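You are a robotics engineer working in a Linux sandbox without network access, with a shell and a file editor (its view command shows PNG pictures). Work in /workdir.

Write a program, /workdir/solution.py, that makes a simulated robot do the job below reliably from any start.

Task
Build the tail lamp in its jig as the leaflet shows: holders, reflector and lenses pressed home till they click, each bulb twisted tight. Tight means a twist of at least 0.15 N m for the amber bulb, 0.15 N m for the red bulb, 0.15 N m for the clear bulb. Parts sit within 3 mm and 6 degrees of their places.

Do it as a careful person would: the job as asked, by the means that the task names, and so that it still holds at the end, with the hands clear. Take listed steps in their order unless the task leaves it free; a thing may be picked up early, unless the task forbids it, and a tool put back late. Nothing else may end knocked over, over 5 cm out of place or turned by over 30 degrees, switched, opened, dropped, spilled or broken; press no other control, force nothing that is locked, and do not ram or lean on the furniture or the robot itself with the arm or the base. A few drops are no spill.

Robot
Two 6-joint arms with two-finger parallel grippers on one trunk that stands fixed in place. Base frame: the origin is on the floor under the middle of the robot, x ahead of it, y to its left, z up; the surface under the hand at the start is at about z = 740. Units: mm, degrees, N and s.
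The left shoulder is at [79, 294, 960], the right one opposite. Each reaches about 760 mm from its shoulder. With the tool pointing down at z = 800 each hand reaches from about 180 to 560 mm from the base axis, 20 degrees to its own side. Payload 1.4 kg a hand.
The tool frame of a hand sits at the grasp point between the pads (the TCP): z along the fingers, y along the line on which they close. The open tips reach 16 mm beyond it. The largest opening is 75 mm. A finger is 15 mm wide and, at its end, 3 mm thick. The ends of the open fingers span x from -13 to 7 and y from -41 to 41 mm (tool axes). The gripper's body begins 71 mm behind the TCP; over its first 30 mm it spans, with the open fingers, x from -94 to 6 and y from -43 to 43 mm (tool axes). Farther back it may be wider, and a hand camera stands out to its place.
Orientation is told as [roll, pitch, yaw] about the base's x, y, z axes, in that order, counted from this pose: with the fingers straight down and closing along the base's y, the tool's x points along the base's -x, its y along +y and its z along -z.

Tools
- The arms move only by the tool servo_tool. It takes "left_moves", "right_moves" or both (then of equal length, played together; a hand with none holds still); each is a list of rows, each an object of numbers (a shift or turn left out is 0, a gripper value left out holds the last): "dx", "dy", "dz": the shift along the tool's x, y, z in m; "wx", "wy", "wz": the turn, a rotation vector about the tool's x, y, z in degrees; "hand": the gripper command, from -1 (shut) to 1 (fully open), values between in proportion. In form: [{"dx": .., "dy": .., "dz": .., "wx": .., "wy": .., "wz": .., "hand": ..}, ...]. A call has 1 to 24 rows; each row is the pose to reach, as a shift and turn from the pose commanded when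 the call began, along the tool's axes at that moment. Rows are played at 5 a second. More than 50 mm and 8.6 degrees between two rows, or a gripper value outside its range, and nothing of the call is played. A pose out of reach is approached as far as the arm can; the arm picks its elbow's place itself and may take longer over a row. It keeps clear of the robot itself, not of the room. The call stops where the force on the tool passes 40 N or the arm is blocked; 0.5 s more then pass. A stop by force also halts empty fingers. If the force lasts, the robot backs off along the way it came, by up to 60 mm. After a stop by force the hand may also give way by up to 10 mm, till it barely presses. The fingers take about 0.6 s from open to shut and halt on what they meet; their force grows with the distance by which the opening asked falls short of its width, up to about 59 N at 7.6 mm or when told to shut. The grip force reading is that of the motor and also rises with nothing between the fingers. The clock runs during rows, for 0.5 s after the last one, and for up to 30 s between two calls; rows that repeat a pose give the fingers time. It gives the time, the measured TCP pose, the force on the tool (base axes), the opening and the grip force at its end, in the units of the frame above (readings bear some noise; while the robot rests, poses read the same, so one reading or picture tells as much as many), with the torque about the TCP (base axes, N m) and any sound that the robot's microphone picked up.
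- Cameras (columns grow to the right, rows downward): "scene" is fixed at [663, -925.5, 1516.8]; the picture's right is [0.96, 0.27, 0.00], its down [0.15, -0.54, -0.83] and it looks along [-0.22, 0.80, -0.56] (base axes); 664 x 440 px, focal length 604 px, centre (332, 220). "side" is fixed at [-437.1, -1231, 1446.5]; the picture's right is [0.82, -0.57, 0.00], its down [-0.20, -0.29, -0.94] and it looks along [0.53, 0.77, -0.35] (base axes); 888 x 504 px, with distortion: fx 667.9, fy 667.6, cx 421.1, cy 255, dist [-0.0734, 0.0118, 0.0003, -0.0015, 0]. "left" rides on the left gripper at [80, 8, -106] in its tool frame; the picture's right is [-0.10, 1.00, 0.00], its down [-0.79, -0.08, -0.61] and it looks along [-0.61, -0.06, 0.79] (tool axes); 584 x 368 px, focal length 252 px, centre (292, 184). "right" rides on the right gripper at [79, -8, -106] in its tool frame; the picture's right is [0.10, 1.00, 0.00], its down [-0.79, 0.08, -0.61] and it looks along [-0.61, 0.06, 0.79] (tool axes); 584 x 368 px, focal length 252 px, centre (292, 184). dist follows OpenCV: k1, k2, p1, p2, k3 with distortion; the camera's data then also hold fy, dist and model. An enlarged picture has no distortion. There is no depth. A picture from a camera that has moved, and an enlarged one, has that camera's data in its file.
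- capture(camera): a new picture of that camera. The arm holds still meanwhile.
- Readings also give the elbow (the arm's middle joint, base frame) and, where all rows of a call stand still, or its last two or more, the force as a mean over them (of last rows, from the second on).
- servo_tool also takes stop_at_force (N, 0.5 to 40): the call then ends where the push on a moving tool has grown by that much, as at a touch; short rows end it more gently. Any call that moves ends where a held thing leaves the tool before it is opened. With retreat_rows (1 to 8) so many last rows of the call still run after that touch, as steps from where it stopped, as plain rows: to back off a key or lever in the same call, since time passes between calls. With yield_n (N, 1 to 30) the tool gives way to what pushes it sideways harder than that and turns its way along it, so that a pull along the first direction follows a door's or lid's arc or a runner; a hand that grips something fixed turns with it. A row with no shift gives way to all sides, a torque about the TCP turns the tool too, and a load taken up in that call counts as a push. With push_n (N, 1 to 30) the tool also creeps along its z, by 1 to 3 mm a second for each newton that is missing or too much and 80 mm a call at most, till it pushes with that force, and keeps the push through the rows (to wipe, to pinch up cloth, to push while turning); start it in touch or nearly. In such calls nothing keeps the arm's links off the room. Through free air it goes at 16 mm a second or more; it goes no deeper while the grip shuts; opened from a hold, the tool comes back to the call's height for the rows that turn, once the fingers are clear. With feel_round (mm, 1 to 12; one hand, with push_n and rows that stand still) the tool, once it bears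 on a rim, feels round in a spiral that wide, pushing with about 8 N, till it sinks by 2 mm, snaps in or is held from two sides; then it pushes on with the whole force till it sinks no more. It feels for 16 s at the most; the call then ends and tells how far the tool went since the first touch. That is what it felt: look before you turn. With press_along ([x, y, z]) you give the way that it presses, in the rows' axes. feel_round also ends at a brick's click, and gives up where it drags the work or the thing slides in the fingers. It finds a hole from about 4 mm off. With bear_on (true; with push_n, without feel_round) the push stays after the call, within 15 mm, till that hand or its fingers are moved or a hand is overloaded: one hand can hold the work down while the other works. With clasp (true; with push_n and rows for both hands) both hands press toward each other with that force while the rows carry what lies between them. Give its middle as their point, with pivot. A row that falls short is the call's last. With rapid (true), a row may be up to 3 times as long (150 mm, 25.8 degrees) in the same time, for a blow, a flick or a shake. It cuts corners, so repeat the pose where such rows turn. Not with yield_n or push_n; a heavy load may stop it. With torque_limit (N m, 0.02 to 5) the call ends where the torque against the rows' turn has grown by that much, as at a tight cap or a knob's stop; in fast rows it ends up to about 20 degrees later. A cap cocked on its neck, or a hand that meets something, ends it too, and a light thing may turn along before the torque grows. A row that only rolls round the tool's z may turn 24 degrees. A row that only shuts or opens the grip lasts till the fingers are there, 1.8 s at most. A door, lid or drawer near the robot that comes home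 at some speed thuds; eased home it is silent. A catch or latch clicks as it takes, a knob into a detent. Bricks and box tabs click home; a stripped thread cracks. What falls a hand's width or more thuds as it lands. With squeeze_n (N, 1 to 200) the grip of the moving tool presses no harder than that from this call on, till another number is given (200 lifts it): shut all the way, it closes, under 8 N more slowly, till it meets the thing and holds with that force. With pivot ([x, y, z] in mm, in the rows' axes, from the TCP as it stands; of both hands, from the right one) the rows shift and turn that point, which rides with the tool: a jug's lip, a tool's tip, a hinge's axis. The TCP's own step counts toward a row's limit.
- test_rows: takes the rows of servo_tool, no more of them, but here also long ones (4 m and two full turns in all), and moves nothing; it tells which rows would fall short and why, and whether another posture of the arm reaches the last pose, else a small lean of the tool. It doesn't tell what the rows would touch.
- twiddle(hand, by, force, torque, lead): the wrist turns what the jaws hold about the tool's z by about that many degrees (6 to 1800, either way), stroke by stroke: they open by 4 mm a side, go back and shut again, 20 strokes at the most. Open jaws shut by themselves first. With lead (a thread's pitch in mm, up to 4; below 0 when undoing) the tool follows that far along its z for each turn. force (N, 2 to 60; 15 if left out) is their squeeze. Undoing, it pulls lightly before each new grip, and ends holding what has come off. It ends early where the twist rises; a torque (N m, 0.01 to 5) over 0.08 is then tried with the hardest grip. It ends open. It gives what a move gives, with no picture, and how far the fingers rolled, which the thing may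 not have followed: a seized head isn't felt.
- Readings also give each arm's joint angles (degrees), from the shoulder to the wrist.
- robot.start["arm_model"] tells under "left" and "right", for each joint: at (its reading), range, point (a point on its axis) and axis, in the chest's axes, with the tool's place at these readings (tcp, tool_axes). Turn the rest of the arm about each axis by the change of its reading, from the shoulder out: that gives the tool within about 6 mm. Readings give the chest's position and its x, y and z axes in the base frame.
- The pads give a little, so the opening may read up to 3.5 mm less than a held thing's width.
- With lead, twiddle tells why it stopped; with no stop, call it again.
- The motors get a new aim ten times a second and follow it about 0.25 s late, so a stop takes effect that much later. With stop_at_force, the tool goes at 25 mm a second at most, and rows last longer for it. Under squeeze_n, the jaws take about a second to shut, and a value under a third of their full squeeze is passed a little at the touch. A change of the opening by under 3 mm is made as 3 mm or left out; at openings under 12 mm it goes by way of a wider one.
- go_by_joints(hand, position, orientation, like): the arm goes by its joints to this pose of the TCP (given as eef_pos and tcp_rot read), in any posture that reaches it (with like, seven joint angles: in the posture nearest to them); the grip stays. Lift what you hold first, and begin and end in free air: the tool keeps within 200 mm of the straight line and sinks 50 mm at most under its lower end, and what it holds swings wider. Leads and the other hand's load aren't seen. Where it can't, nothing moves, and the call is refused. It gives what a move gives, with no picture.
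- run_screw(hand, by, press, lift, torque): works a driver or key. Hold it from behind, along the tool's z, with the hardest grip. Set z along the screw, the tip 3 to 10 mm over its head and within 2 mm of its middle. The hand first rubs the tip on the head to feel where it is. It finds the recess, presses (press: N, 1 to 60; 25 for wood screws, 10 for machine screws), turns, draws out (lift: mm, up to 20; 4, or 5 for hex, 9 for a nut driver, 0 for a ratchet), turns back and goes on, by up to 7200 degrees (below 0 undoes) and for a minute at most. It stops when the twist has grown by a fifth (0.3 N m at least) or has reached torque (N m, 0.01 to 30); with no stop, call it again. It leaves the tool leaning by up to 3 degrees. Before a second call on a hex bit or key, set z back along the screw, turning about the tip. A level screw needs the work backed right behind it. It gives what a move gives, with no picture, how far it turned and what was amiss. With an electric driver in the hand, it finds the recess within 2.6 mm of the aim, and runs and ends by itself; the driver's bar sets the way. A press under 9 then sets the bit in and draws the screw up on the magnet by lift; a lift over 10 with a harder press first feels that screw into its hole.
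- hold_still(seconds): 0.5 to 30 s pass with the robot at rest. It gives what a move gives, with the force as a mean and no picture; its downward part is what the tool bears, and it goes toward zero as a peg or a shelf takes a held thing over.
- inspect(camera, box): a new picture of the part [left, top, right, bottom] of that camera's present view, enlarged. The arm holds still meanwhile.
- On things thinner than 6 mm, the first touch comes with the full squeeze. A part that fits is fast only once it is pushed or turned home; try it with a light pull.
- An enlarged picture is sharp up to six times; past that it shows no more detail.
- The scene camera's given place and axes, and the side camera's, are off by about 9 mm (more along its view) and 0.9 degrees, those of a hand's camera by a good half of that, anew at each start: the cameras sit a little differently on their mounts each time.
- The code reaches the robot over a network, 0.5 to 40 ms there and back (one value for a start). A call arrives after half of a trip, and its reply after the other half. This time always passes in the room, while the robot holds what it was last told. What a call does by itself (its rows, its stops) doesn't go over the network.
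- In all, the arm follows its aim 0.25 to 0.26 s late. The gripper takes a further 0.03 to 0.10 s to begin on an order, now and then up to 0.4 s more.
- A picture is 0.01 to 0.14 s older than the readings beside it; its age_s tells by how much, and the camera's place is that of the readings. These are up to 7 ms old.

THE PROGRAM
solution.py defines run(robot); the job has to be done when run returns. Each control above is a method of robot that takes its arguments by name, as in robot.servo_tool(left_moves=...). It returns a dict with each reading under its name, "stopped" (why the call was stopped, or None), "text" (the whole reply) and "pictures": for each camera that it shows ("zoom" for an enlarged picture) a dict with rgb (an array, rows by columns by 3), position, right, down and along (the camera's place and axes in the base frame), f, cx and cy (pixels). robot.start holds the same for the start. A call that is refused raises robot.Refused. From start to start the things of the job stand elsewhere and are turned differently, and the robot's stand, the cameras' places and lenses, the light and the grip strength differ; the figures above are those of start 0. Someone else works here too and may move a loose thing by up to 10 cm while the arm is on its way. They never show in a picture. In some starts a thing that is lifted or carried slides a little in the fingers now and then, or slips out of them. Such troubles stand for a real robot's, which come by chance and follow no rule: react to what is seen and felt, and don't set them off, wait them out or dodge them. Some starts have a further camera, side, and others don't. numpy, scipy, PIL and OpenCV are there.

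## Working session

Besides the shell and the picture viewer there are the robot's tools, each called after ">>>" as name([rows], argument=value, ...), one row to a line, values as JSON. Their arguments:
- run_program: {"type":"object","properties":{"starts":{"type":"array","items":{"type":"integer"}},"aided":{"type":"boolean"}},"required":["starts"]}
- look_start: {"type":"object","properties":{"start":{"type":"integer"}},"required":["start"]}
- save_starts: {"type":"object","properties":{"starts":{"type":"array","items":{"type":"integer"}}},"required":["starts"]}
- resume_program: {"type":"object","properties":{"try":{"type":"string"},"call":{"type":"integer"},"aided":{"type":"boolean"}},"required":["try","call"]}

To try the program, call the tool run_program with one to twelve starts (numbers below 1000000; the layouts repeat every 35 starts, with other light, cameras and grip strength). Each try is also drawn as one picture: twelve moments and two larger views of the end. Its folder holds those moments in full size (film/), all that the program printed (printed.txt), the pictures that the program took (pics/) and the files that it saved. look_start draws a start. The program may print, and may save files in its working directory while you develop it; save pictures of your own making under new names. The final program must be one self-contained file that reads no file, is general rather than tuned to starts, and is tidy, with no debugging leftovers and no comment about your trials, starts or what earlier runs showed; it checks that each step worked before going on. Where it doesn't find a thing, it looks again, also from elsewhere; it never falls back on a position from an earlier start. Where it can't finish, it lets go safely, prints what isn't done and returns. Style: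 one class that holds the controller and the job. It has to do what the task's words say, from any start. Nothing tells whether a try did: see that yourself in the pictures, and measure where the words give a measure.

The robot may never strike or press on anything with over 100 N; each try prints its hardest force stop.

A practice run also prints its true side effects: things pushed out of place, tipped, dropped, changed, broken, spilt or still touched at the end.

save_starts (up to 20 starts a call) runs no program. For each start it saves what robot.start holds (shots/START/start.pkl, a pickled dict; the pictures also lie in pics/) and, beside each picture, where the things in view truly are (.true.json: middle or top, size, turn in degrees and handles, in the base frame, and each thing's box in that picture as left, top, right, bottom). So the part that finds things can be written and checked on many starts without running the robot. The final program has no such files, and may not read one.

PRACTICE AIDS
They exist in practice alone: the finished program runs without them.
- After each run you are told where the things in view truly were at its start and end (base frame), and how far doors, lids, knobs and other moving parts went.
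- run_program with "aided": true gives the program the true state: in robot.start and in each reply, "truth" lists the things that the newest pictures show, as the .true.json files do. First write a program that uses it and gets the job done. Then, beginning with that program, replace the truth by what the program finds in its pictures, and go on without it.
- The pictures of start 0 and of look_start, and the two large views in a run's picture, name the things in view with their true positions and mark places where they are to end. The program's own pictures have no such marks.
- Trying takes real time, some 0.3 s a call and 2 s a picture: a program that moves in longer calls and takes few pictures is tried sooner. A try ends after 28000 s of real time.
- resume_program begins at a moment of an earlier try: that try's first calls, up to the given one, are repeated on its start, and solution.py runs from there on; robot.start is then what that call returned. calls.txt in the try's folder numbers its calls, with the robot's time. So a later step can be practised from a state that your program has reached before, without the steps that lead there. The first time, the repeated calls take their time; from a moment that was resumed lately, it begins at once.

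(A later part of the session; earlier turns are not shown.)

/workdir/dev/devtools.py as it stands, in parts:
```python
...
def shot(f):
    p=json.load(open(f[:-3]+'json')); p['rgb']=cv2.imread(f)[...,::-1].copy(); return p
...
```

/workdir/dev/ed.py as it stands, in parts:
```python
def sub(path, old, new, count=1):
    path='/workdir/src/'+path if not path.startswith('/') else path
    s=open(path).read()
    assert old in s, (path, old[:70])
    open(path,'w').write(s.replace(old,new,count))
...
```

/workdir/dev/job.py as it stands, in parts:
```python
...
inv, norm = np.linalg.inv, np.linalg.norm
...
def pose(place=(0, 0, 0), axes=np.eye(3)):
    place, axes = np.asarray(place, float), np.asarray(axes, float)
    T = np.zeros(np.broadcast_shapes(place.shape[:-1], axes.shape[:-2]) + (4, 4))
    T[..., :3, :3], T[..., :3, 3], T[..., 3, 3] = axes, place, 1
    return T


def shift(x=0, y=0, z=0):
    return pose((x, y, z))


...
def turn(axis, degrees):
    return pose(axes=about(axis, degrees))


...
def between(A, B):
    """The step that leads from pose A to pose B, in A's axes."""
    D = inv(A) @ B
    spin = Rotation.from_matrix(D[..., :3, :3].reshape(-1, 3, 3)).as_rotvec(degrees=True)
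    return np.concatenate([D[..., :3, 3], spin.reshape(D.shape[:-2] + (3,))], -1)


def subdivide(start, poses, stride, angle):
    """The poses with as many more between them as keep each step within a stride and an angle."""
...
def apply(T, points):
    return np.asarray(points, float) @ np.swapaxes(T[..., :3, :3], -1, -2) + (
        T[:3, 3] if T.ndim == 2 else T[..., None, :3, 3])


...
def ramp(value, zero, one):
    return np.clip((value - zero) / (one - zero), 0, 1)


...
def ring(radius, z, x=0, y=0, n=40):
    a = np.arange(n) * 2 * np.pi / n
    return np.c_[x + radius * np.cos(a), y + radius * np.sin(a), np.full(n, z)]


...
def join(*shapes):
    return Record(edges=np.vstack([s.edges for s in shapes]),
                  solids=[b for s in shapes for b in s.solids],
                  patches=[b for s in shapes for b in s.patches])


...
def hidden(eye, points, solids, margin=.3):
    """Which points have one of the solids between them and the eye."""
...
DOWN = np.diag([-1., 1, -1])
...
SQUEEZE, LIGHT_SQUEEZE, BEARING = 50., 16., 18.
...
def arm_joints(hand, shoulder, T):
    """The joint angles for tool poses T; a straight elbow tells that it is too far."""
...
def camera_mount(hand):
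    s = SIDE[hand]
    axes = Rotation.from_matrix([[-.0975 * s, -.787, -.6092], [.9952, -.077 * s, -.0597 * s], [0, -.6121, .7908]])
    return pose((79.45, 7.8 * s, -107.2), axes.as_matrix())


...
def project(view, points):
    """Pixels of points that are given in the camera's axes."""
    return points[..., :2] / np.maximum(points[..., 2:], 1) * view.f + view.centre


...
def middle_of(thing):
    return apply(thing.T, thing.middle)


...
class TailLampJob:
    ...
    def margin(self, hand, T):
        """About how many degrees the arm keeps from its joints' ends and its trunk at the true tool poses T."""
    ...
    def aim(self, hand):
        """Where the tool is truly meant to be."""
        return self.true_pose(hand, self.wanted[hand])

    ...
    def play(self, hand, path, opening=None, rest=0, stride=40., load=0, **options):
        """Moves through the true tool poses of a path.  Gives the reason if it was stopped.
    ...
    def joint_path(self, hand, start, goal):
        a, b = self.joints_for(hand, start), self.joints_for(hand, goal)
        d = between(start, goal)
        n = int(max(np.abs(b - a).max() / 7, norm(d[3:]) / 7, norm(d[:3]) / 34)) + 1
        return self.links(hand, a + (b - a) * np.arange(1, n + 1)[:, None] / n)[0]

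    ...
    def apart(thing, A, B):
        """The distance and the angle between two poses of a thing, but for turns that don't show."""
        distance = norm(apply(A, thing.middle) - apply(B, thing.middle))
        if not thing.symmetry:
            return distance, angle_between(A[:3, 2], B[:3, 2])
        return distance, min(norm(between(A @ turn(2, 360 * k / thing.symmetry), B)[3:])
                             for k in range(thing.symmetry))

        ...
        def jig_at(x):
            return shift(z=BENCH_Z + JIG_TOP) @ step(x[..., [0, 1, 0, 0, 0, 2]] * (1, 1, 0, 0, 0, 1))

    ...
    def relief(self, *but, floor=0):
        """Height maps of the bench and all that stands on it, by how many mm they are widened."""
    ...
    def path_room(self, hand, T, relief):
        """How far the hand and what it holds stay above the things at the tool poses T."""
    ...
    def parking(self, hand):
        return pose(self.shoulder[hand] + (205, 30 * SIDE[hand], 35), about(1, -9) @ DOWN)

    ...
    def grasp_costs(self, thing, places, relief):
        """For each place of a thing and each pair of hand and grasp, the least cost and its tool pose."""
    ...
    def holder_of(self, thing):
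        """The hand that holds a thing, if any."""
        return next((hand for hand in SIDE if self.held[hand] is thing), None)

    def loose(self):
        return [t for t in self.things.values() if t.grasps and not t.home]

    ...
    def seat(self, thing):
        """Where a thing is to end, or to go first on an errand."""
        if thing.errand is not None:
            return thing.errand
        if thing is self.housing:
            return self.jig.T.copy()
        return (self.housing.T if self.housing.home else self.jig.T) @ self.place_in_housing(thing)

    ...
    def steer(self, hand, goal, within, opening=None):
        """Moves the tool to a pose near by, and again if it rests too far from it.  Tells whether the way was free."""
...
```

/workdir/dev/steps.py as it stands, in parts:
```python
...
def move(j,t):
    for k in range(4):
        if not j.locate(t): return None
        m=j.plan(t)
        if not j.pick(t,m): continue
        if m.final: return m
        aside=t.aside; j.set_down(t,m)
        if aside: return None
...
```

```bash
cd /workdir; cat src/45_plan.py src/50_survey.py
```

```text
    # ------------------------------------------------------------ planning

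    def tool_costs(self, hand, T, width, relief):
        """How awkward it is to come down to the tool poses T with the jaws round so wide a thing."""
        cost = np.full(T.shape[:-2], 999.)
        fit = (T[..., 2, 2] < -.42) & (np.abs(T[..., 2, 1]) < .3)
        margin = np.minimum(self.margin(hand, T[fit]), self.margin(hand, shift(z=HOVER) @ T[fit]))
        fit[fit] = margin > -1
        T, margin, opening = T[fit], margin[margin > -1], min(width + 2 * JAW_GAP, FULL_OPEN)
        if len(T):
            points = hand_points(opening)
            fingers, body = apply(T, points[points[:, 2] > -30]), apply(T, points[points[:, 2] < -30])
            cost[fit] = (2 * ramp(margin, 16, 4) + 20 * ramp(margin, 4, -1)
                         + (angle_between(T[:, :3, 2], (0, 0, -1)) / 30) ** 2 + 15 * np.abs(T[:, 2, 1])
                         + sum(weight * ramp(self.above(relief[by], fingers), 1, -4)
                               for by, weight in ((0, 25), (2, 6), (4, 2), (8, 1)))
                         + 25 * ramp(self.above(relief[4], body), 6, -4)
                         + 6 * ramp(self.body_room(hand, T, opening, relief), 14, -20)
                         + sum(3 * (norm(T[:, :2, 3] - F[:2, 3], axis=1) < 25) * ramp(norm(T[:, :3, :3] - F[:3, :3], axis=(1, 2)), 1.2, 0)
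                               for F in self.failed))
        return cost

    def grasp_costs(self, thing, places, relief):
        """For each place of a thing and each pair of hand and grasp, the least cost and its tool pose."""
        costs, poses = [], []
        for hand in SIDE:
            for grasp in thing.grasps:
                T = places[:, None] @ grasp.poses
                cost = self.tool_costs(hand, T, grasp.width, relief) + grasp.cost
                costs.append(cost.min(1))
                poses.append(T[np.arange(len(T)), cost.argmin(1)])
        return np.stack(costs, 1), np.stack(poses, 1)

    def free_places(self, thing, relief):
        """Resting poses of a thing on the open bench, each well apart from the other things."""
        nearest = max(250, self.jig.T[0, 3] + BENCH_Y[0] + 45)
        x, y = np.meshgrid(np.arange(nearest, 621, 15.), self.jig.T[1, 3] + np.arange(-330, 331, 15.))
        spots = np.c_[x.ravel(), y.ravel(), np.full(x.size, BENCH_Z)]
        bench = chart(apply(self.jig.T, [(x, y, 0) for x in BENCH_X for y in BENCH_Y]))
        clear = cv2.distanceTransform(bench * (relief[0] < BENCH_Z + 1), cv2.DIST_L2, 5) * CELL
        for spot in self.taken:
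            spots = spots[norm(spots - spot, axis=1) > 45]
        turns = np.concatenate([turn(2, np.arange(0, 360 / thing.symmetry if thing.symmetry else 1, 15)
                                     if rest[2, 2] > .9 else np.arange(0, 360, 20)) @ rest for rest in thing.rests[:3]])
        outlines = apply(turns, thing.shape.edges[::len(thing.shape.edges) // 60, :3])
        room = np.array([under(clear, spots[:, None] + outline).min(1) for outline in outlines]).T
        merit = np.minimum(room.max(1), 60) - norm(spots[:, :2] - (400, 0), axis=1) / 15
        chosen = []
        while len(chosen) < 9 and merit.max() > -15:
            k = merit.argmax()
            chosen.append(shift(*spots[k]) @ turns[room[k] > min(22, room[k].max() - 4)])
            merit[norm(spots - spots[k], axis=1) < 75] = -99
        return np.concatenate(chosen)

    def plan(self, thing):
        """The next move of a thing on the easiest way to its seat; a thing in the way goes aside.

        A thing that is hard to take may be taken askew, which the closing jaws put right, and set down nearer."""
        relief, ways = self.relief(thing), [(hand, grasp) for hand in SIDE for grasp in thing.grasps]
        skews = FITS[thing.kind].skew * np.array([0, -.5, .5, -1, 1])
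        sunk = self.support(thing, middle_of(thing)) - apply(thing.T, thing.corners)[:, 2].min()
        lies = shift(z=np.clip(sunk, 0, 4)) @ askew(thing, thing.grasps[0].point, skews)
        takes, tools = self.grasp_costs(thing, lies, relief)
        takes += np.where(skews, 6 + np.abs(skews) / 4, 0)[:, None]
        if self.holder_of(thing):
            takes[:] = [0 if self.held[hand] is thing and grasp is thing.grasp else 999 for hand, grasp in ways]
        seat = self.seat(thing)
        (seating,), (seat_tools,) = self.grasp_costs(thing, seat[None], self.relief(*self.loose()) if thing.aside else relief)
        seating += [grasp.seating * (thing.errand is None) for _, grasp in ways]
        best, lie = (takes[0] + seating).argmin(), 0
        cost, place, release = (takes[0] + seating)[best] + 999 * thing.aside, seat, seat_tools[best]
        regrasp = REGRASP * max(thing.moves, 1)
        if cost > regrasp + 3:
            places = self.free_places(thing, relief)
            there, poses = self.grasp_costs(thing, places, relief)
            onward = seating
            for _ in range(3):
                by_bench = there + regrasp + (there + onward).min(1)[:, None]
                onward = np.minimum(seating, by_bench.min(0))
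            total = takes.min(0) + by_bench
            k, way = np.unravel_index(total.argmin(), total.shape)
            if total[k, way] < cost:
                best, lie, cost, place, release = way, takes[:, way].argmin(), total[k, way], places[k], poses[k, way]
        hand, grasp = ways[best]
        if cost > AWKWARD and self.holder_of(thing):
            return self.anyhow(thing, places[:, :3, 3])
        if cost > HOPELESS:
            hand = min(SIDE, key=lambda hand: norm(middle_of(thing) - self.shoulder[hand]))
        grip = inv(grasp.poses[0]) if self.holder_of(thing) else inv(tools[lie, best]) @ lies[lie]
        return Record(hand=hand, grasp=grasp, grip=grip, skew=skews[lie], release=release, cost=cost, final=place is seat)

    def anyhow(self, thing, spots):
        """The move that puts a held thing on the bench as it hangs, where no resting pose can be reached."""
        hand = self.holder_of(thing)
        T = (pose(spots)[:, None] @ pose(axes=about(2, np.arange(-90, 91, 30)) @ DOWN)).reshape(-1, 4, 4)
        T[:, 2, 3] += BENCH_Z - apply(T @ thing.grip, thing.corners)[..., 2].min(1)
        release = T[self.tool_costs(hand, T, thing.width, self.relief()).argmin()]
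        return Record(hand=hand, grasp=thing.grasp, grip=thing.grip, release=release, cost=AWKWARD, final=False)

    def holder_of(self, thing):
        """The hand that holds a thing, if any."""
        return next((hand for hand in SIDE if self.held[hand] is thing), None)

    def loose(self):
        return [t for t in self.things.values() if t.grasps and not t.home]

    @staticmethod
    def place_in_housing(part):
        if part.kind == "reflector":
            return shift(REFLECTOR_X, 0, DECK)
        colours = HOLDER_COLOURS if part.kind == "holder" else LAMP_COLOURS
        height = {"holder": DECK - FLANGE, "bulb": DECK - FLANGE + HOLDER_TOP - BORE, "lens": DECK}[part.kind]
        return shift(SOCKET_X[colours.index(part.name.split()[0])], 0, height)

    def seat(self, thing):
        """Where a thing is to end, or to go first on an errand."""
        if thing.errand is not None:
            return thing.errand
        if thing is self.housing:
            return self.jig.T.copy()
        return (self.housing.T if self.housing.home else self.jig.T) @ self.place_in_housing(thing)

    # ------------------------------------------------------------ the survey

    def jig_sightings(self, hand):
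        return sum(s.of_jig and s.hand == hand for s in self.sightings)

    def note_jig(self, view, T, reach):
        """Fits the jig near a pose and takes that into the calibration, unless the view has given a better fit."""
        fit = fit_edges(view, self.jig.shape, T, self.spread(self.jig, T, 10, 10, 4, 4), reach, view.mask)
        if fit and fit.found > max(view.found, .55) and fit.count > 100:
            if self.jig.T is None:
                self.jig.T = fit.T
            self.note(view, fit, (.4, .4, .4, .15, .15, .15), True)

    def sight_jig(self, views):
        """Looks for the jig in the best of these views."""
        fit = self.find(self.jig, views, slack=6, tries=3)
        if fit and fit.quality > .3:
            self.note_jig(fit.view, fit.T, 5)

    def overlook(self, hand):
        """Views from high above that cover an arm's side of the bench, each time from other places."""
        s, views, aside = SIDE[hand], [], (0, 1, -1)[self.rounds[hand] % 3]
        self.rounds[hand] += 1
        for x, y, yaw, pitch in ((270, 330, 0, 0), (430, 330, 0, -2), (405, 80, -15, -8), (280, 40, -15, 0)):
            axes = about(2, s * (yaw - 15 * aside)) @ about(1, pitch) @ DOWN
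            self.travel(hand, pose((x, s * (y + 40 * aside), 960), axes), 0, 2)
            views.append(self.picture(hand))
        return views

    def get_bearings(self, hand):
        """Calibrates an arm and gives its views of the bench."""
        s, views = SIDE[hand], self.overlook(hand)
        self.balance(views[1])
        self.sight_jig(views)
        if self.jig.T is None:
            return views
        for view in views:
            self.place_view(view)
        if self.things["leaflet"].T is None:
            self.find_leaflet(views)
        for distance, yaw, pitch, roll in ((330, 0, 15, 0), (290, 45, 10, 0), (250, 10, -15, 20),
                                           (240, -10, 20, -20), (290, -50, 0, 0), (210, -10, 0, 0)):
            view = self.look(hand, self.jig.T[:3, 3], distance, None, s * yaw, pitch, s * roll)
            self.sight_jig([view])
            views.append(view)
        for view in 2 * views[::-1]:
            self.place_view(view)
            off = self.lamp_shift(view)
            if off is not None:
                self.note_jig(view, off @ self.jig.T, 3)
        return views

    def survey(self):
        """Calibrates both arms and finds all things.  Tells whether it found the jig."""
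        views = []
        for hand in SIDE:
            self.sight_fingers(self.make_view(hand, self.robot.start["pictures"][hand], self.width(hand)))
        for hand in 3 * list(SIDE):
            if self.jig_sightings(hand) < 4:
                views += self.get_bearings(hand)
        if self.jig.T is None:
            return False
        for view in views:
            self.place_view(view)
        self.find_leaflet(views)
        for thing in self.things.values():
            if thing.kind not in ("jig", "leaflet"):
                self.accept(thing, self.find(thing, views, slack=2), .1)
        return True

    @staticmethod
    def accept(thing, fit, least):
        """Takes a fit as a thing's pose if it is good enough.

        Turns that don't show are left out, and a thing that all but rests is taken to rest."""
        if not fit or fit.quality < least:
            return False
        axes = fit.T[:3, :3]
        if not thing.symmetry:
            x, y, z = axes[:, 2]
            axes = about(2, np.degrees(np.arctan2(y, x))) @ about(1, angle_between((x, y, z), (0, 0, 1)))
        up = max((rest[2, :3] for rest in thing.rests), key=lambda up: up @ axes[2])
        thing.leans = angle_between(up, axes[2]) > (3 if thing.grasps else 15)
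        level = step(np.r_[0, 0, 0, np.degrees(np.cross(up, axes[2])) * (not thing.leans)])
        thing.T, thing.quality = pose(apply(fit.T, thing.middle), axes) @ level @ shift(*-thing.middle), fit.quality
        if not thing.grasps:
            thing.T[2, 3] = BENCH_Z
        return True

    def surroundings(self, thing, by):
        return middle_of(thing) + (thing.radius + by) * np.vstack([np.eye(3)[:2], -np.eye(3)[:2], (0, 0, .4), (0, 0, -.4)])

    def examine(self, thing, view):
        """The best fit of a thing near its last place, resting or leaning."""
        fit = self.find(thing, [view], thing.T, tries=3)
        if fit and fit.quality < .6:
            leaning = self.find(thing, [view], fit.T, slack=8, tries=2)
            if leaning and leaning.quality > 1.15 * fit.quality:
                fit = leaning
        return self.which_way_up(thing, view, fit) if fit and thing.kind == "lens" else fit

    def sign_of_lie(self, view, lens, T):
        """Over 1 where a view shows that a lens lies at T: by its rings or, upside down, by the bench seen through it."""
        facing = abs(unit(apply(T, lens.middle) - view.T[:3, 3]) @ T[:3, 2])
        sign = (facing > .25) * ring_strength(view, T) / (.24 if abs(T[2, 2]) > .7 else .15)
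        if T[2, 2] < -.7:
            bore = covered(view, T, rect(22, 22, 0)) & covered(view, T, rect(22, 22, LENS_TOP)) & ~view.mask
            if bore.sum() > 100:
                sign = max(sign, 1.2 - self.colour_map(view, lens.colour)[bore].mean())
        return sign

    def which_way_up(self, lens, view, fit):
        """A lens is all but a cube, so its top has to be told apart.  Failing that, the fit of one that fell is poor."""
        middle = shift(*lens.middle)
        lies = fit.T @ middle @ pose(axes=Rotation.create_group("O").as_matrix()) @ inv(middle)
        lies = [T for T in lies if any(rest[2, :3] @ T[2, :3] > .7 for rest in lens.all_rests)]
        signs = [self.sign_of_lie(view, lens, T) for T in lies]
        if max(signs) < 1.5 and fit.quality > .2:
            close = self.picture(view.hand, apply(fit.T, lens.corners), 1.3)
            signs = [self.sign_of_lie(close, lens, T) for T in lies]
        T, sure = lies[np.argmax(signs)], max(signs) > 1 and fit.quality > .2
        if T[:3, 2] @ fit.T[:3, 2] < .5 and (sure or lens.rests is lens.all_rests):
            lens.rests = lens.all_rests
            fit = self.find(lens, [view], T, slack=3, tries=0)
        if fit and not sure and lens.rests is lens.all_rests:
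            fit.quality = min(fit.quality, .3)
        return fit

    def locate(self, thing):
        """Finds a thing and its neighbours in a close look; searches the bench if it has gone.

        A poor fit will do at last, but never on the lamp, where the hand could take something else for it.
        Further looks at a lens are slanting ones, which show its rings also where it lies on its side."""
        for attempt in range(6):
            if attempt > 2:
                thing.rests = thing.all_rests
            if thing.T is None and not self.search(thing):
                return False
            hand, spot = self.plan(thing).hand, middle_of(thing)
            radial = np.degrees(np.arctan2(*(spot - self.shoulder[hand])[1::-1]))
            view = self.look(hand, spot, max(185, 2.1 * thing.radius), self.surroundings(thing, 45),
                             radial + (0, 0, 45, -45, 80, -80)[attempt],
                             -18 if attempt and thing.kind == "lens" else 10, opening=FULL_OPEN)
            fit = self.examine(thing, view)
            on_lamp = fit and self.support(thing, apply(fit.T, thing.middle)) > BENCH_Z + BOARD_TOP + 5
            if self.accept(thing, fit, .45 if on_lamp else .35 if attempt < 3 else .2):
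                if norm(middle_of(thing) - spot) < 35:
                    for other in self.loose():
                        if other is not thing and other.T is not None and norm(middle_of(other) - spot) < 75:
                            self.accept(other, self.find(other, [view], other.T, tries=2), .4)
                    return True
            elif not self.accept(thing, self.find(thing, [self.picture(hand)], thing.T, slack=2), .15) or attempt == 3:
                thing.T = None if attempt % 2 else thing.T
        return False

    def search(self, thing):
        """Looks over the whole bench for a thing."""
        views = []
        for hand in SIDE:
            views += self.overlook(hand)
            if self.accept(thing, self.find(thing, views, slack=2), .4):
                return True
        return self.accept(thing, self.find(thing, views, slack=4, tries=10), .1)
```

```bash
cd /workdir; cp -r src src_bak11; awk '{ if (length($0) > 120) print FILENAME": "FNR": "$0 }' src/*.py
```

```text
src/20_arms.py: 50:         posts = np.minimum(np.maximum(x - 145, np.abs(y) - 15), np.maximum(np.hypot(x - 60, np.abs(y) - 300) - 73, z - 84))
src/20_arms.py: 174:                       joints=arm_joints(hand, self.shoulder[hand], pose(shot["position"], axes) @ inv(camera_mount(hand))))
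src/30_sight.py: 183:                     votes += cv2.remap(vote, project(view, X).astype(np.float32), None, cv2.INTER_LINEAR) * (X[..., 2] > 50)
src/30_sight.py: 233:                     miss = between(mount @ s.seen, inv(tool) @ jig_at(X[:, 30:]) if s.of_jig else np.eye(4)) @ s.weight.T
src/40_room.py: 54:                     ends += [lifted if self.margin(hand, lifted) > needed or not pull else shift(z=lifted[2, 3] - T[2, 3]) @ T]
src/40_room.py: 55:                 legs = [[start, ends[0]], [ends[0], *self.joint_path(hand, *ends)], subdivide(ends[1], [ends[1], goal], 22, 7)]
src/40_room.py: 59:                     merit += min(self.path_room(hand, fine, relief).min() - room, 0) + 5 * min(self.margin(hand, fine).min() - needed, 0)
src/40_room.py: 72:         if norm(self.aim(other)[:3, 3] - self.parking(other)[:3, 3]) > 60 and norm(between(goal, self.parking(hand))) > 1:
src/45_plan.py: 20:                          + sum(3 * (norm(T[:, :2, 3] - F[:2, 3], axis=1) < 25) * ramp(norm(T[:, :3, :3] - F[:3, :3], axis=(1, 2)), 1.2, 0)
src/45_plan.py: 69:         (seating,), (seat_tools,) = self.grasp_costs(thing, seat[None], self.relief(*self.loose()) if thing.aside else relief)
src/45_plan.py: 91:         return Record(hand=hand, grasp=grasp, grip=grip, skew=skews[lie], release=release, cost=cost, final=place is seat)
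src/50_survey.py: 92:         return middle_of(thing) + (thing.radius + by) * np.vstack([np.eye(3)[:2], -np.eye(3)[:2], (0, 0, .4), (0, 0, -.4)])
src/50_survey.py: 104:         """Over 1 where a view shows that a lens lies at T: by its rings or, upside down, by the bench seen through it."""
src/50_survey.py: 114:         """A lens is all but a cube, so its top has to be told apart.  Failing that, the fit of one that fell is poor."""
src/60_handling.py: 87:             shows &= ~hidden(apply(inv(place), eye), apply(inv(place), points), other.shape.solids, .4 if bears else -1.5)
src/60_handling.py: 142:                 thing.grasp = min(thing.grasps, key=lambda grasp: norm(between(grasp.poses, inv(thing.grip)), axis=1).min())
src/70_seating.py: 42:             if not (self.steer(hand, shift(z=fit.hover) @ goal, 3) and self.steer(hand, shift(z=fit.entry + 6) @ goal, 3)):
src/70_seating.py: 90:         offsets = np.vstack([np.zeros((2, 3)), ring(fit.play, 0, n=4)[[1, 3, 0, 2]], np.zeros((1, 3)), ring(1.6 * fit.play, 0, n=4)])
src/70_seating.py: 111:         T = shift(*top) @ turn(2, np.arange(0, 360, 15))[:, None] @ turn(1, np.arange(-36, 37, 12)) @ pose(axes=DOWN) @ shift(z=-16)
src/70_seating.py: 162:         if thing is self.housing or thing.T is None or self.holder_of(thing) or self.apart(thing, thing.T, self.seat(thing))[0] > 12:
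src/70_seating.py: 211:         return self.play(hand, axis @ turn(2, -np.array(angles)) @ inv(axis) @ self.aim(hand), None, 1, load=BEARING, **options)
src/80_job.py: 50:                 pull = max(pulls, key=lambda pull: min(self.path_room(hand, pose(pull) @ move.release, relief).min(), 2))
```

```bash
cd /workdir/dev; cp job.py /tmp/job_before.py; cat ed.py; python3 - <<'EOF'
from ed import sub
sub('20_arms.py', """        posts = np.minimum(np.maximum(x - 145, np.abs(y) - 15), np.maximum(np.hypot(x - 60, np.abs(y) - 300) - 73, z - 84))
""", """        posts = np.minimum(np.maximum(x - 145, np.abs(y) - 15),
                           np.maximum(np.hypot(x - 60, np.abs(y) - 300) - 73, z - 84))
""")
sub('20_arms.py', """                      joints=arm_joints(hand, self.shoulder[hand], pose(shot["position"], axes) @ inv(camera_mount(hand))))
""", """                      joints=arm_joints(hand, self.shoulder[hand],
                                        pose(shot["position"], axes) @ inv(camera_mount(hand))))
""")
sub('30_sight.py', """                    votes += cv2.remap(vote, project(view, X).astype(np.float32), None, cv2.INTER_LINEAR) * (X[..., 2] > 50)
""", """                    votes += (cv2.remap(vote, project(view, X).astype(np.float32), None, cv2.INTER_LINEAR)
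                              * (X[..., 2] > 50))
""")
sub('30_sight.py', """                    miss = between(mount @ s.seen, inv(tool) @ jig_at(X[:, 30:]) if s.of_jig else np.eye(4)) @ s.weight.T
""", """                    miss = between(mount @ s.seen,
                                   inv(tool) @ jig_at(X[:, 30:]) if s.of_jig else np.eye(4)) @ s.weight.T
""")
sub('40_room.py', """                    ends += [lifted if self.margin(hand, lifted) > needed or not pull else shift(z=lifted[2, 3] - T[2, 3]) @ T]
                legs = [[start, ends[0]], [ends[0], *self.joint_path(hand, *ends)], subdivide(ends[1], [ends[1], goal], 22, 7)]
""", """                    ends += [lifted if self.margin(hand, lifted) > needed or not pull
                             else shift(z=lifted[2, 3] - T[2, 3]) @ T]
                legs = [[start, ends[0]], [ends[0], *self.joint_path(hand, *ends)],
                        subdivide(ends[1], [ends[1], goal], 22, 7)]
""")
sub('40_room.py', """                    merit += min(self.path_room(hand, fine, relief).min() - room, 0) + 5 * min(self.margin(hand, fine).min() - needed, 0)
""", """                    merit += (min(self.path_room(hand, fine, relief).min() - room, 0)
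                              + 5 * min(self.margin(hand, fine).min() - needed, 0))
""")
sub('40_room.py', """        if norm(self.aim(other)[:3, 3] - self.parking(other)[:3, 3]) > 60 and norm(between(goal, self.parking(hand))) > 1:
""", """        if (norm(self.aim(other)[:3, 3] - self.parking(other)[:3, 3]) > 60
                and norm(between(goal, self.parking(hand))) > 1):
""")
sub('45_plan.py', """                         + sum(3 * (norm(T[:, :2, 3] - F[:2, 3], axis=1) < 25) * ramp(norm(T[:, :3, :3] - F[:3, :3], axis=(1, 2)), 1.2, 0)
                               for F in self.failed))
""", """                         + sum(3 * (norm(T[:, :2, 3] - F[:2, 3], axis=1) < 25)
                               * ramp(norm(T[:, :3, :3] - F[:3, :3], axis=(1, 2)), 1.2, 0) for F in self.failed))
""")
sub('45_plan.py', """        (seating,), (seat_tools,) = self.grasp_costs(thing, seat[None], self.relief(*self.loose()) if thing.aside else relief)
""", """        (seating,), (seat_tools,) = self.grasp_costs(thing, seat[None],
                                                     self.relief(*self.loose()) if thing.aside else relief)
""")
sub('45_plan.py', """        return Record(hand=hand, grasp=grasp, grip=grip, skew=skews[lie], release=release, cost=cost, final=place is seat)
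""", """        return Record(hand=hand, grasp=grasp, grip=grip, skew=skews[lie], release=release, cost=cost,
                      final=place is seat)
""")
sub('50_survey.py', """        return middle_of(thing) + (thing.radius + by) * np.vstack([np.eye(3)[:2], -np.eye(3)[:2], (0, 0, .4), (0, 0, -.4)])
""", """        return middle_of(thing) + (thing.radius + by) * np.vstack([np.eye(3)[:2], -np.eye(3)[:2],
                                                                   (0, 0, .4), (0, 0, -.4)])
""")
sub('50_survey.py', '''"""Over 1 where a view shows that a lens lies at T: by its rings or, upside down, by the bench seen through it."""''',
 '''"""Over 1 where a view shows a lens lying at T: by its rings or, upside down, by the bench seen through it."""''')
sub('50_survey.py', '''"""A lens is all but a cube, so its top has to be told apart.  Failing that, the fit of one that fell is poor."""''',
 '''"""A lens is all but a cube, so its top has to be told apart.  Failing that, a fallen one's fit is poor."""''')
sub('60_handling.py', """            shows &= ~hidden(apply(inv(place), eye), apply(inv(place), points), other.shape.solids, .4 if bears else -1.5)
""", """            shows &= ~hidden(apply(inv(place), eye), apply(inv(place), points), other.shape.solids,
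                             .4 if bears else -1.5)
""")
sub('60_handling.py', """                thing.grasp = min(thing.grasps, key=lambda grasp: norm(between(grasp.poses, inv(thing.grip)), axis=1).min())
""", """                thing.grasp = min(thing.grasps,
                                  key=lambda grasp: norm(between(grasp.poses, inv(thing.grip)), axis=1).min())
""")
sub('70_seating.py', """            if not (self.steer(hand, shift(z=fit.hover) @ goal, 3) and self.steer(hand, shift(z=fit.entry + 6) @ goal, 3)):
""", """            if not (self.steer(hand, shift(z=fit.hover) @ goal, 3)
                    and self.steer(hand, shift(z=fit.entry + 6) @ goal, 3)):
""")
sub('70_seating.py', """        offsets = np.vstack([np.zeros((2, 3)), ring(fit.play, 0, n=4)[[1, 3, 0, 2]], np.zeros((1, 3)), ring(1.6 * fit.play, 0, n=4)])
""", """        offsets = np.vstack([np.zeros((2, 3)), ring(fit.play, 0, n=4)[[1, 3, 0, 2]],
                             np.zeros((1, 3)), ring(1.6 * fit.play, 0, n=4)])
""")
sub('70_seating.py', """        T = shift(*top) @ turn(2, np.arange(0, 360, 15))[:, None] @ turn(1, np.arange(-36, 37, 12)) @ pose(axes=DOWN) @ shift(z=-16)
""", """        T = (shift(*top) @ turn(2, np.arange(0, 360, 15))[:, None] @ turn(1, np.arange(-36, 37, 12))
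             @ pose(axes=DOWN) @ shift(z=-16))
""")
sub('70_seating.py', """        if thing is self.housing or thing.T is None or self.holder_of(thing) or self.apart(thing, thing.T, self.seat(thing))[0] > 12:
""", """        if (thing is self.housing or thing.T is None or self.holder_of(thing)
                or self.apart(thing, thing.T, self.seat(thing))[0] > 12):
""")
sub('70_seating.py', """        return self.play(hand, axis @ turn(2, -np.array(angles)) @ inv(axis) @ self.aim(hand), None, 1, load=BEARING, **options)
""", """        return self.play(hand, axis @ turn(2, -np.array(angles)) @ inv(axis) @ self.aim(hand), None, 1,
                         load=BEARING, **options)
""")
sub('80_job.py', """                pull = max(pulls, key=lambda pull: min(self.path_room(hand, pose(pull) @ move.release, relief).min(), 2))
""", """                pull = max(pulls,
                           key=lambda pull: min(self.path_room(hand, pose(pull) @ move.release, relief).min(), 2))
""")
EOF
cd /workdir; dev/final.sh; awk '{ if (length($0) > 120) print FILENAME": "FNR": "$0 }' solution.py
python3 - <<'EOF'
import ast,difflib
a=ast.unparse(ast.parse(open('/tmp/job_before.py').read())).splitlines(); b=ast.unparse(ast.parse(open('/workdir/dev/job.py').read())).splitlines()
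print('\n'.join(l[:160] for l in difflib.unified_diff(a,b,lineterm='',n=0)))
# unused names
src=open('/workdir/solution.py').read(); t=ast.parse(src)
import re,collections
words=collections.Counter(re.findall(r'[A-Za-z_][A-Za-z_0-9]*',src))
names=[n.name for n in ast.walk(t) if isinstance(n,ast.FunctionDef)]+[x.id for n in t.body if isinstance(n,ast.Assign) for tg in n.targets for x in ast.walk(tg) if isinstance(x,ast.Name)]
print('unused:',[n for n in names if words[n]<2])
EOF
md5sum solution.py; tail -5 solution.py
```

```text
def sub(path, old, new, count=1):
    path='/workdir/src/'+path if not path.startswith('/') else path
    s=open(path).read()
    assert old in s, (path, old[:70])
    open(path,'w').write(s.replace(old,new,count))
def cut(path, a, b, new):
    path='/workdir/src/'+path if not path.startswith('/') else path
    s=open(path).read(); i=s.index(a); j=s.index(b,i) if b else len(s)
    open(path,'w').write(s[:i]+new+s[j:])
--- 
+++ 
@@ -1225 +1225 @@
-        """Over 1 where a view shows that a lens lies at T: by its rings or, upside down, by the bench seen through it."""
+        """Over 1 where a view shows a lens lying at T: by its rings or, upside down, by the bench seen through it."""
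@@ -1235 +1235 @@
-        """A lens is all but a cube, so its top has to be told apart.  Failing that, the fit of one that fell is poor."""
+        """A lens is all but a cube, so its top has to be told apart.  Failing that, a fallen one's fit is poor."""
unused: ['__init__']
5e38b812b63850d4acc8ccf583c6f113  solution.py
        print("Not done: " + ", ".join(undone) if undone else "The tail lamp is built.")


def run(robot):
    TailLampJob(robot).run()
```

>>> run_program(starts=[1008,1009,1010,1011,1012,1013], aided=false)

```text
start 1008: the program ran to its end; ended at 817 s after 575 calls; force stops 0; side effects: none; picture: runs/069_start1008/film.png
truly, at the start (base frame, mm): tail lamp housing middle [645.0, -29.0, 752.0], turned 94.0 degrees; green bulb holder middle [489.0, -370.0, 755.0], turned -128.0 degrees; blue bulb holder middle [539.0, 52.0, 763.0], turned 113.0 degrees; yellow bulb holder middle [355.0, -48.0, 755.0], turned 1.0 degrees; amber bulb middle [380.0, -127.0, 751.0], turned -169.0 degrees; red bulb middle [394.0, -194.0, 751.0], turned 176.0 degrees; clear bulb middle [340.0, -159.0, 751.0], turned -53.0 degrees; red reflector middle [625.0, -403.0, 747.0], turned -101.0 degrees; amber lens middle [576.0, 280.0, 768.0], turned 140.0 degrees; red lens middle [692.0, 239.0, 768.0], turned -92.0 degrees; clear lens middle [432.0, 192.0, 768.0], turned -58.0 degrees; bulb board middle [544.0, -246.0, 751.0], turned -82.0 degrees
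truly, at the end (base frame, mm): tail lamp housing middle [550.0, -1.0, 760.0], turned -90.0 degrees; green bulb holder middle [550.0, 85.0, 769.0], turned -94.0 degrees; blue bulb holder middle [550.0, 23.0, 769.0], turned -174.0 degrees; yellow bulb holder middle [550.0, -39.0, 769.0], turned -127.0 degrees; amber bulb middle [550.0, 85.0, 793.0], turned 1.0 degrees; red bulb middle [550.0, 23.0, 792.0], turned 62.0 degrees; clear bulb middle [550.0, -39.0, 792.0], turned 67.0 degrees; red reflector middle [550.0, -95.0, 773.0], turned -90.0 degrees; amber lens middle [550.0, 85.0, 795.0], turned -180.0 degrees; red lens middle [550.0, 23.0, 795.0], turned -180.0 degrees; clear lens middle [550.0, -39.0, 795.0], turned 0.0 degrees; orange lead middle [377.0, -555.0, 743.0]; bulb board middle [544.0, -246.0, 751.0], turned -82.0 degrees; white lead middle [465.0, -555.0, 743.0]; orange plug middle [356.0, -653.0, 747.0], turned -180.0 degrees; orange plug middle [398.0, -653.0, 747.0], turned 180.0 degrees
The tail lamp is built.

start 1009: the program ran to its end; ended at 674 s after 497 calls; force stops 0; side effects: none; picture: runs/069_start1009/film.png
truly, at the start (base frame, mm): tail lamp housing middle [359.0, 186.0, 752.0], turned -110.0 degrees; green bulb holder middle [496.0, 180.0, 763.0], turned -150.0 degrees; blue bulb holder middle [461.0, -286.0, 755.0], turned -150.0 degrees; yellow bulb holder middle [313.0, -38.0, 755.0], turned 33.0 degrees; amber bulb middle [582.0, -15.0, 751.0], turned -115.0 degrees; red bulb middle [473.0, -148.0, 761.0], turned 65.0 degrees; clear bulb middle [341.0, -178.0, 755.0], turned -178.0 degrees; red reflector middle [628.0, -158.0, 747.0], turned 58.0 degrees; amber lens middle [619.0, 185.0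, 768.0], turned 118.0 degrees; red lens middle [553.0, 384.0, 768.0], turned -169.0 degrees; clear lens middle [402.0, 512.0, 768.0], turned -6.0 degrees; orange lead middle [327.0, -405.0, 743.0]; orange plug middle [306.0, -503.0, 747.0], turned -180.0 degrees; orange plug middle [348.0, -503.0, 747.0], turned 180.0 degrees; white plug middle [394.0, -503.0, 747.0], turned -180.0 degrees; white lead middle [415.0, -405.0, 743.0]
truly, at the end (base frame, mm): tail lamp housing middle [500.0, 150.0, 760.0], turned -90.0 degrees; green bulb holder middle [500.0, 236.0, 769.0], turned -151.0 degrees; blue bulb holder middle [500.0, 174.0, 769.0], turned 175.0 degrees; yellow bulb holder middle [500.0, 112.0, 769.0], turned 12.0 degrees; amber bulb middle [500.0, 235.0, 793.0], turned 117.0 degrees; red bulb middle [500.0, 174.0, 792.0], turned 72.0 degrees; clear bulb middle [500.0, 112.0, 792.0], turned 65.0 degrees; red reflector middle [500.0, 56.0, 773.0], turned 90.0 degrees; amber lens middle [500.0, 236.0, 795.0], turned 0.0 degrees; red lens middle [500.0, 174.0, 795.0], turned 180.0 degrees; clear lens middle [500.0, 112.0, 795.0], turned -90.0 degrees; orange lead middle [327.0, -405.0, 743.0]; white lead middle [415.0, -405.0, 743.0]; orange plug middle [306.0, -503.0, 747.0], turned -180.0 degrees; orange plug middle [348.0, -503.0, 747.0], turned 180.0 degrees; white plug middle [394.0, -503.0, 747.0], turned -180.0 degrees
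The tail lamp is built.

start 1010: the program ran to its end; ended at 742 s after 541 calls; force stops 0; side effects: none; picture: runs/069_start1010/film.png
truly, at the start (base frame, mm): tail lamp housing middle [292.0, 104.0, 752.0], turned -89.0 degrees; green bulb holder middle [389.0, -248.0, 755.0], turned -7.0 degrees; blue bulb holder middle [372.0, 54.0, 755.0], turned -44.0 degrees; yellow bulb holder middle [453.0, 76.0, 763.0], turned -85.0 degrees; amber bulb middle [439.0, 151.0, 759.0], turned 127.0 degrees; red bulb middle [549.0, -5.0, 751.0], turned -145.0 degrees; clear bulb middle [206.0, 123.0, 751.0], turned 154.0 degrees; red reflector middle [583.0, 116.0, 747.0], turned 170.0 degrees; amber lens middle [444.0, 350.0, 768.0], turned 176.0 degrees; red lens middle [623.0, 344.0, 768.0], turned -148.0 degrees; clear lens middle [278.0, 284.0, 768.0], turned 36.0 degrees; orange lead middle [277.0, -405.0, 743.0]; white lead middle [365.0, -405.0, 743.0]; orange plug middle [298.0, -503.0, 747.0], turned 180.0 degrees; white plug middle [344.0, -503.0, 747.0], turned -180.0 degrees; green lead middle [453.0, -405.0, 743.0]
truly, at the end (base frame, mm): tail lamp housing middle [449.0, 149.0, 760.0], turned -90.0 degrees; green bulb holder middle [449.0, 235.0, 769.0], turned -17.0 degrees; blue bulb holder middle [449.0, 173.0, 769.0], turned -41.0 degrees; yellow bulb holder middle [449.0, 111.0, 769.0], turned -104.0 degrees; amber bulb middle [449.0, 235.0, 792.0], turned 37.0 degrees; red bulb middle [449.0, 173.0, 792.0], turned 65.0 degrees; clear bulb middle [449.0, 111.0, 792.0], turned 104.0 degrees; red reflector middle [449.0, 55.0, 773.0], turned 91.0 degrees; amber lens middle [449.0, 235.0, 795.0], turned 90.0 degrees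; red lens middle [449.0, 173.0, 795.0], turned 90.0 degrees; clear lens middle [449.0, 111.0, 795.0], turned 0.0 degrees; orange lead middle [277.0, -405.0, 743.0]; white lead middle [365.0, -405.0, 743.0]; orange plug middle [256.0, -503.0, 747.0], turned -180.0 degrees; orange plug middle [298.0, -503.0, 747.0], turned 180.0 degrees; white plug middle [344.0, -503.0, 747.0], turned -180.0 degrees
The tail lamp is built.

start 1011: the program ran to its end; ended at 704 s after 520 calls; force stops 0; side effects: none; picture: runs/069_start1011/film.png
truly, at the start (base frame, mm): tail lamp housing middle [351.0, 189.0, 752.0], turned -94.0 degrees; green bulb holder middle [266.0, -199.0, 755.0], turned -55.0 degrees; blue bulb holder middle [350.0, -401.0, 755.0], turned 169.0 degrees; yellow bulb holder middle [550.0, -105.0, 755.0], turned 6.0 degrees; amber bulb middle [244.0, -294.0, 751.0], turned 126.0 degrees; red bulb middle [487.0, -128.0, 759.0], turned -75.0 degrees; clear bulb middle [368.0, -122.0, 751.0], turned -39.0 degrees; red reflector middle [280.0, -83.0, 747.0], turned -162.0 degrees; amber lens middle [478.0, 291.0, 768.0], turned 3.0 degrees; red lens middle [261.0, 322.0, 768.0], turned -94.0 degrees; clear lens middle [638.0, 274.0, 768.0], turned -111.0 degrees; orange lead middle [277.0, -555.0, 743.0]; white lead middle [366.0, -555.0, 743.0]; orange plug middle [256.0, -653.0, 747.0], turned -180.0 degrees; orange plug middle [298.0, -653.0, 747.0], turned -180.0 degrees; white plug middle [344.0, -653.0, 747.0], turned -180.0 degrees
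truly, at the end (base frame, mm): tail lamp housing middle [450.0, -1.0, 760.0], turned -90.0 degrees; green bulb holder middle [450.0, 85.0, 769.0], turned 146.0 degrees; blue bulb holder middle [450.0, 23.0, 769.0], turned 159.0 degrees; yellow bulb holder middle [450.0, -39.0, 769.0], turned 15.0 degrees; amber bulb middle [449.0, 85.0, 792.0], turned 60.0 degrees; red bulb middle [449.0, 23.0, 793.0], turned 99.0 degrees; clear bulb middle [450.0, -39.0, 792.0], turned -50.0 degrees; red reflector middle [450.0, -95.0, 773.0], turned -90.0 degrees; amber lens middle [450.0, 85.0, 795.0], turned -1.0 degrees; red lens middle [450.0, 23.0, 795.0], turned -90.0 degrees; clear lens middle [450.0, -39.0, 795.0], turned -179.0 degrees; bulb board middle [399.0, -275.0, 751.0], turned -90.0 degrees; orange lead middle [277.0, -555.0, 743.0]; white lead middle [366.0, -555.0, 743.0]; green lead middle [454.0, -555.0, 743.0]; orange plug middle [256.0, -653.0, 747.0], turned -180.0 degrees
The tail lamp is built.

start 1012: the program ran to its end; ended at 777 s after 558 calls; force stops 0; side effects: none; picture: runs/069_start1012/film.png
truly, at the start (base frame, mm): tail lamp housing middle [389.0, 76.0, 752.0], turned -86.0 degrees; green bulb holder middle [467.0, 94.0, 755.0], turned 15.0 degrees; blue bulb holder middle [459.0, 3.0, 755.0], turned -38.0 degrees; yellow bulb holder middle [549.0, -428.0, 755.0], turned 94.0 degrees; amber bulb middle [341.0, -196.0, 751.0], turned -96.0 degrees; red bulb middle [338.0, -48.0, 751.0], turned 67.0 degrees; clear bulb middle [379.0, -106.0, 751.0], turned 104.0 degrees; red reflector middle [658.0, -162.0, 747.0], turned 165.0 degrees; amber lens middle [640.0, 186.0, 768.0], turned -93.0 degrees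; red lens middle [645.0, -31.0, 768.0], turned -158.0 degrees; clear lens middle [413.0, 335.0, 768.0], turned 130.0 degrees; orange lead middle [377.0, -555.0, 743.0]; white lead middle [466.0, -555.0, 743.0]; orange plug middle [356.0, -653.0, 747.0], turned -180.0 degrees; orange plug middle [398.0, -653.0, 747.0], turned -180.0 degrees; white plug middle [444.0, -653.0, 747.0], turned -180.0 degrees
truly, at the end (base frame, mm): tail lamp housing middle [548.0, 1.0, 760.0], turned -90.0 degrees; green bulb holder middle [548.0, 87.0, 769.0], turned 26.0 degrees; blue bulb holder middle [548.0, 25.0, 769.0], turned -83.0 degrees; yellow bulb holder middle [548.0, -37.0, 769.0], turned 111.0 degrees; amber bulb middle [548.0, 87.0, 792.0], turned 76.0 degrees; red bulb middle [549.0, 25.0, 792.0], turned 77.0 degrees; clear bulb middle [548.0, -37.0, 792.0], turned -180.0 degrees; red reflector middle [549.0, -93.0, 773.0], turned -90.0 degrees; amber lens middle [548.0, 87.0, 795.0], turned 180.0 degrees; red lens middle [548.0, 25.0, 795.0], turned 180.0 degrees; clear lens middle [548.0, -37.0, 795.0], turned 90.0 degrees; bulb board middle [499.0, -275.0, 751.0], turned -90.0 degrees; orange lead middle [377.0, -555.0, 743.0]; white lead middle [466.0, -555.0, 743.0]; orange plug middle [356.0, -653.0, 747.0], turned -180.0 degrees; orange plug middle [398.0, -653.0, 747.0], turned -180.0 degrees
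The tail lamp is built.

start 1013: the program ran to its end; ended at 1115 s after 837 calls; force stops 0; side effects: none; picture: runs/069_start1013/film.png
truly, at the start (base frame, mm): tail lamp housing middle [291.0, 170.0, 752.0], turned -95.0 degrees; green bulb holder middle [291.0, -65.0, 755.0], turned 88.0 degrees; blue bulb holder middle [519.0, -194.0, 755.0], turned -102.0 degrees; yellow bulb holder middle [244.0, -185.0, 755.0], turned -64.0 degrees; amber bulb middle [268.0, -311.0, 751.0], turned 160.0 degrees; red bulb middle [375.0, -309.0, 751.0], turned 118.0 degrees; clear bulb middle [444.0, 41.0, 759.0], turned 166.0 degrees; red reflector middle [563.0, -20.0, 747.0], turned -74.0 degrees; amber lens middle [572.0, 90.0, 768.0], turned -83.0 degrees; red lens middle [524.0, 259.0, 768.0], turned 68.0 degrees; clear lens middle [677.0, 328.0, 768.0], turned 48.0 degrees; bulb board middle [388.0, -215.0, 751.0], turned -90.0 degrees; orange lead middle [277.0, -505.0, 743.0]; white lead middle [365.0, -505.0, 743.0]
truly, at the end (base frame, mm): tail lamp housing middle [449.0, 51.0, 760.0], turned -90.0 degrees; green bulb holder middle [449.0, 137.0, 769.0], turned 75.0 degrees; blue bulb holder middle [449.0, 75.0, 769.0], turned -63.0 degrees; yellow bulb holder middle [449.0, 12.0, 769.0], turned 161.0 degrees; amber bulb middle [449.0, 137.0, 792.0], turned 130.0 degrees; red bulb middle [449.0, 75.0, 792.0], turned 135.0 degrees; clear bulb middle [449.0, 12.0, 793.0], turned 95.0 degrees; red reflector middle [449.0, -43.0, 773.0], turned -90.0 degrees; amber lens middle [449.0, 137.0, 795.0], turned 180.0 degrees; red lens middle [449.0, 75.0, 794.0], turned -180.0 degrees; clear lens middle [449.0, 13.0, 795.0],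 turned -179.0 degrees; bulb board middle [388.0, -215.0, 751.0], turned -90.0 degrees; orange lead middle [277.0, -505.0, 743.0]; white lead middle [365.0, -505.0, 743.0]; green lead middle [453.0, -505.0, 743.0]; orange plug middle [256.0, -603.0, 747.0], turned -180.0 degrees
The tail lamp is built.
```

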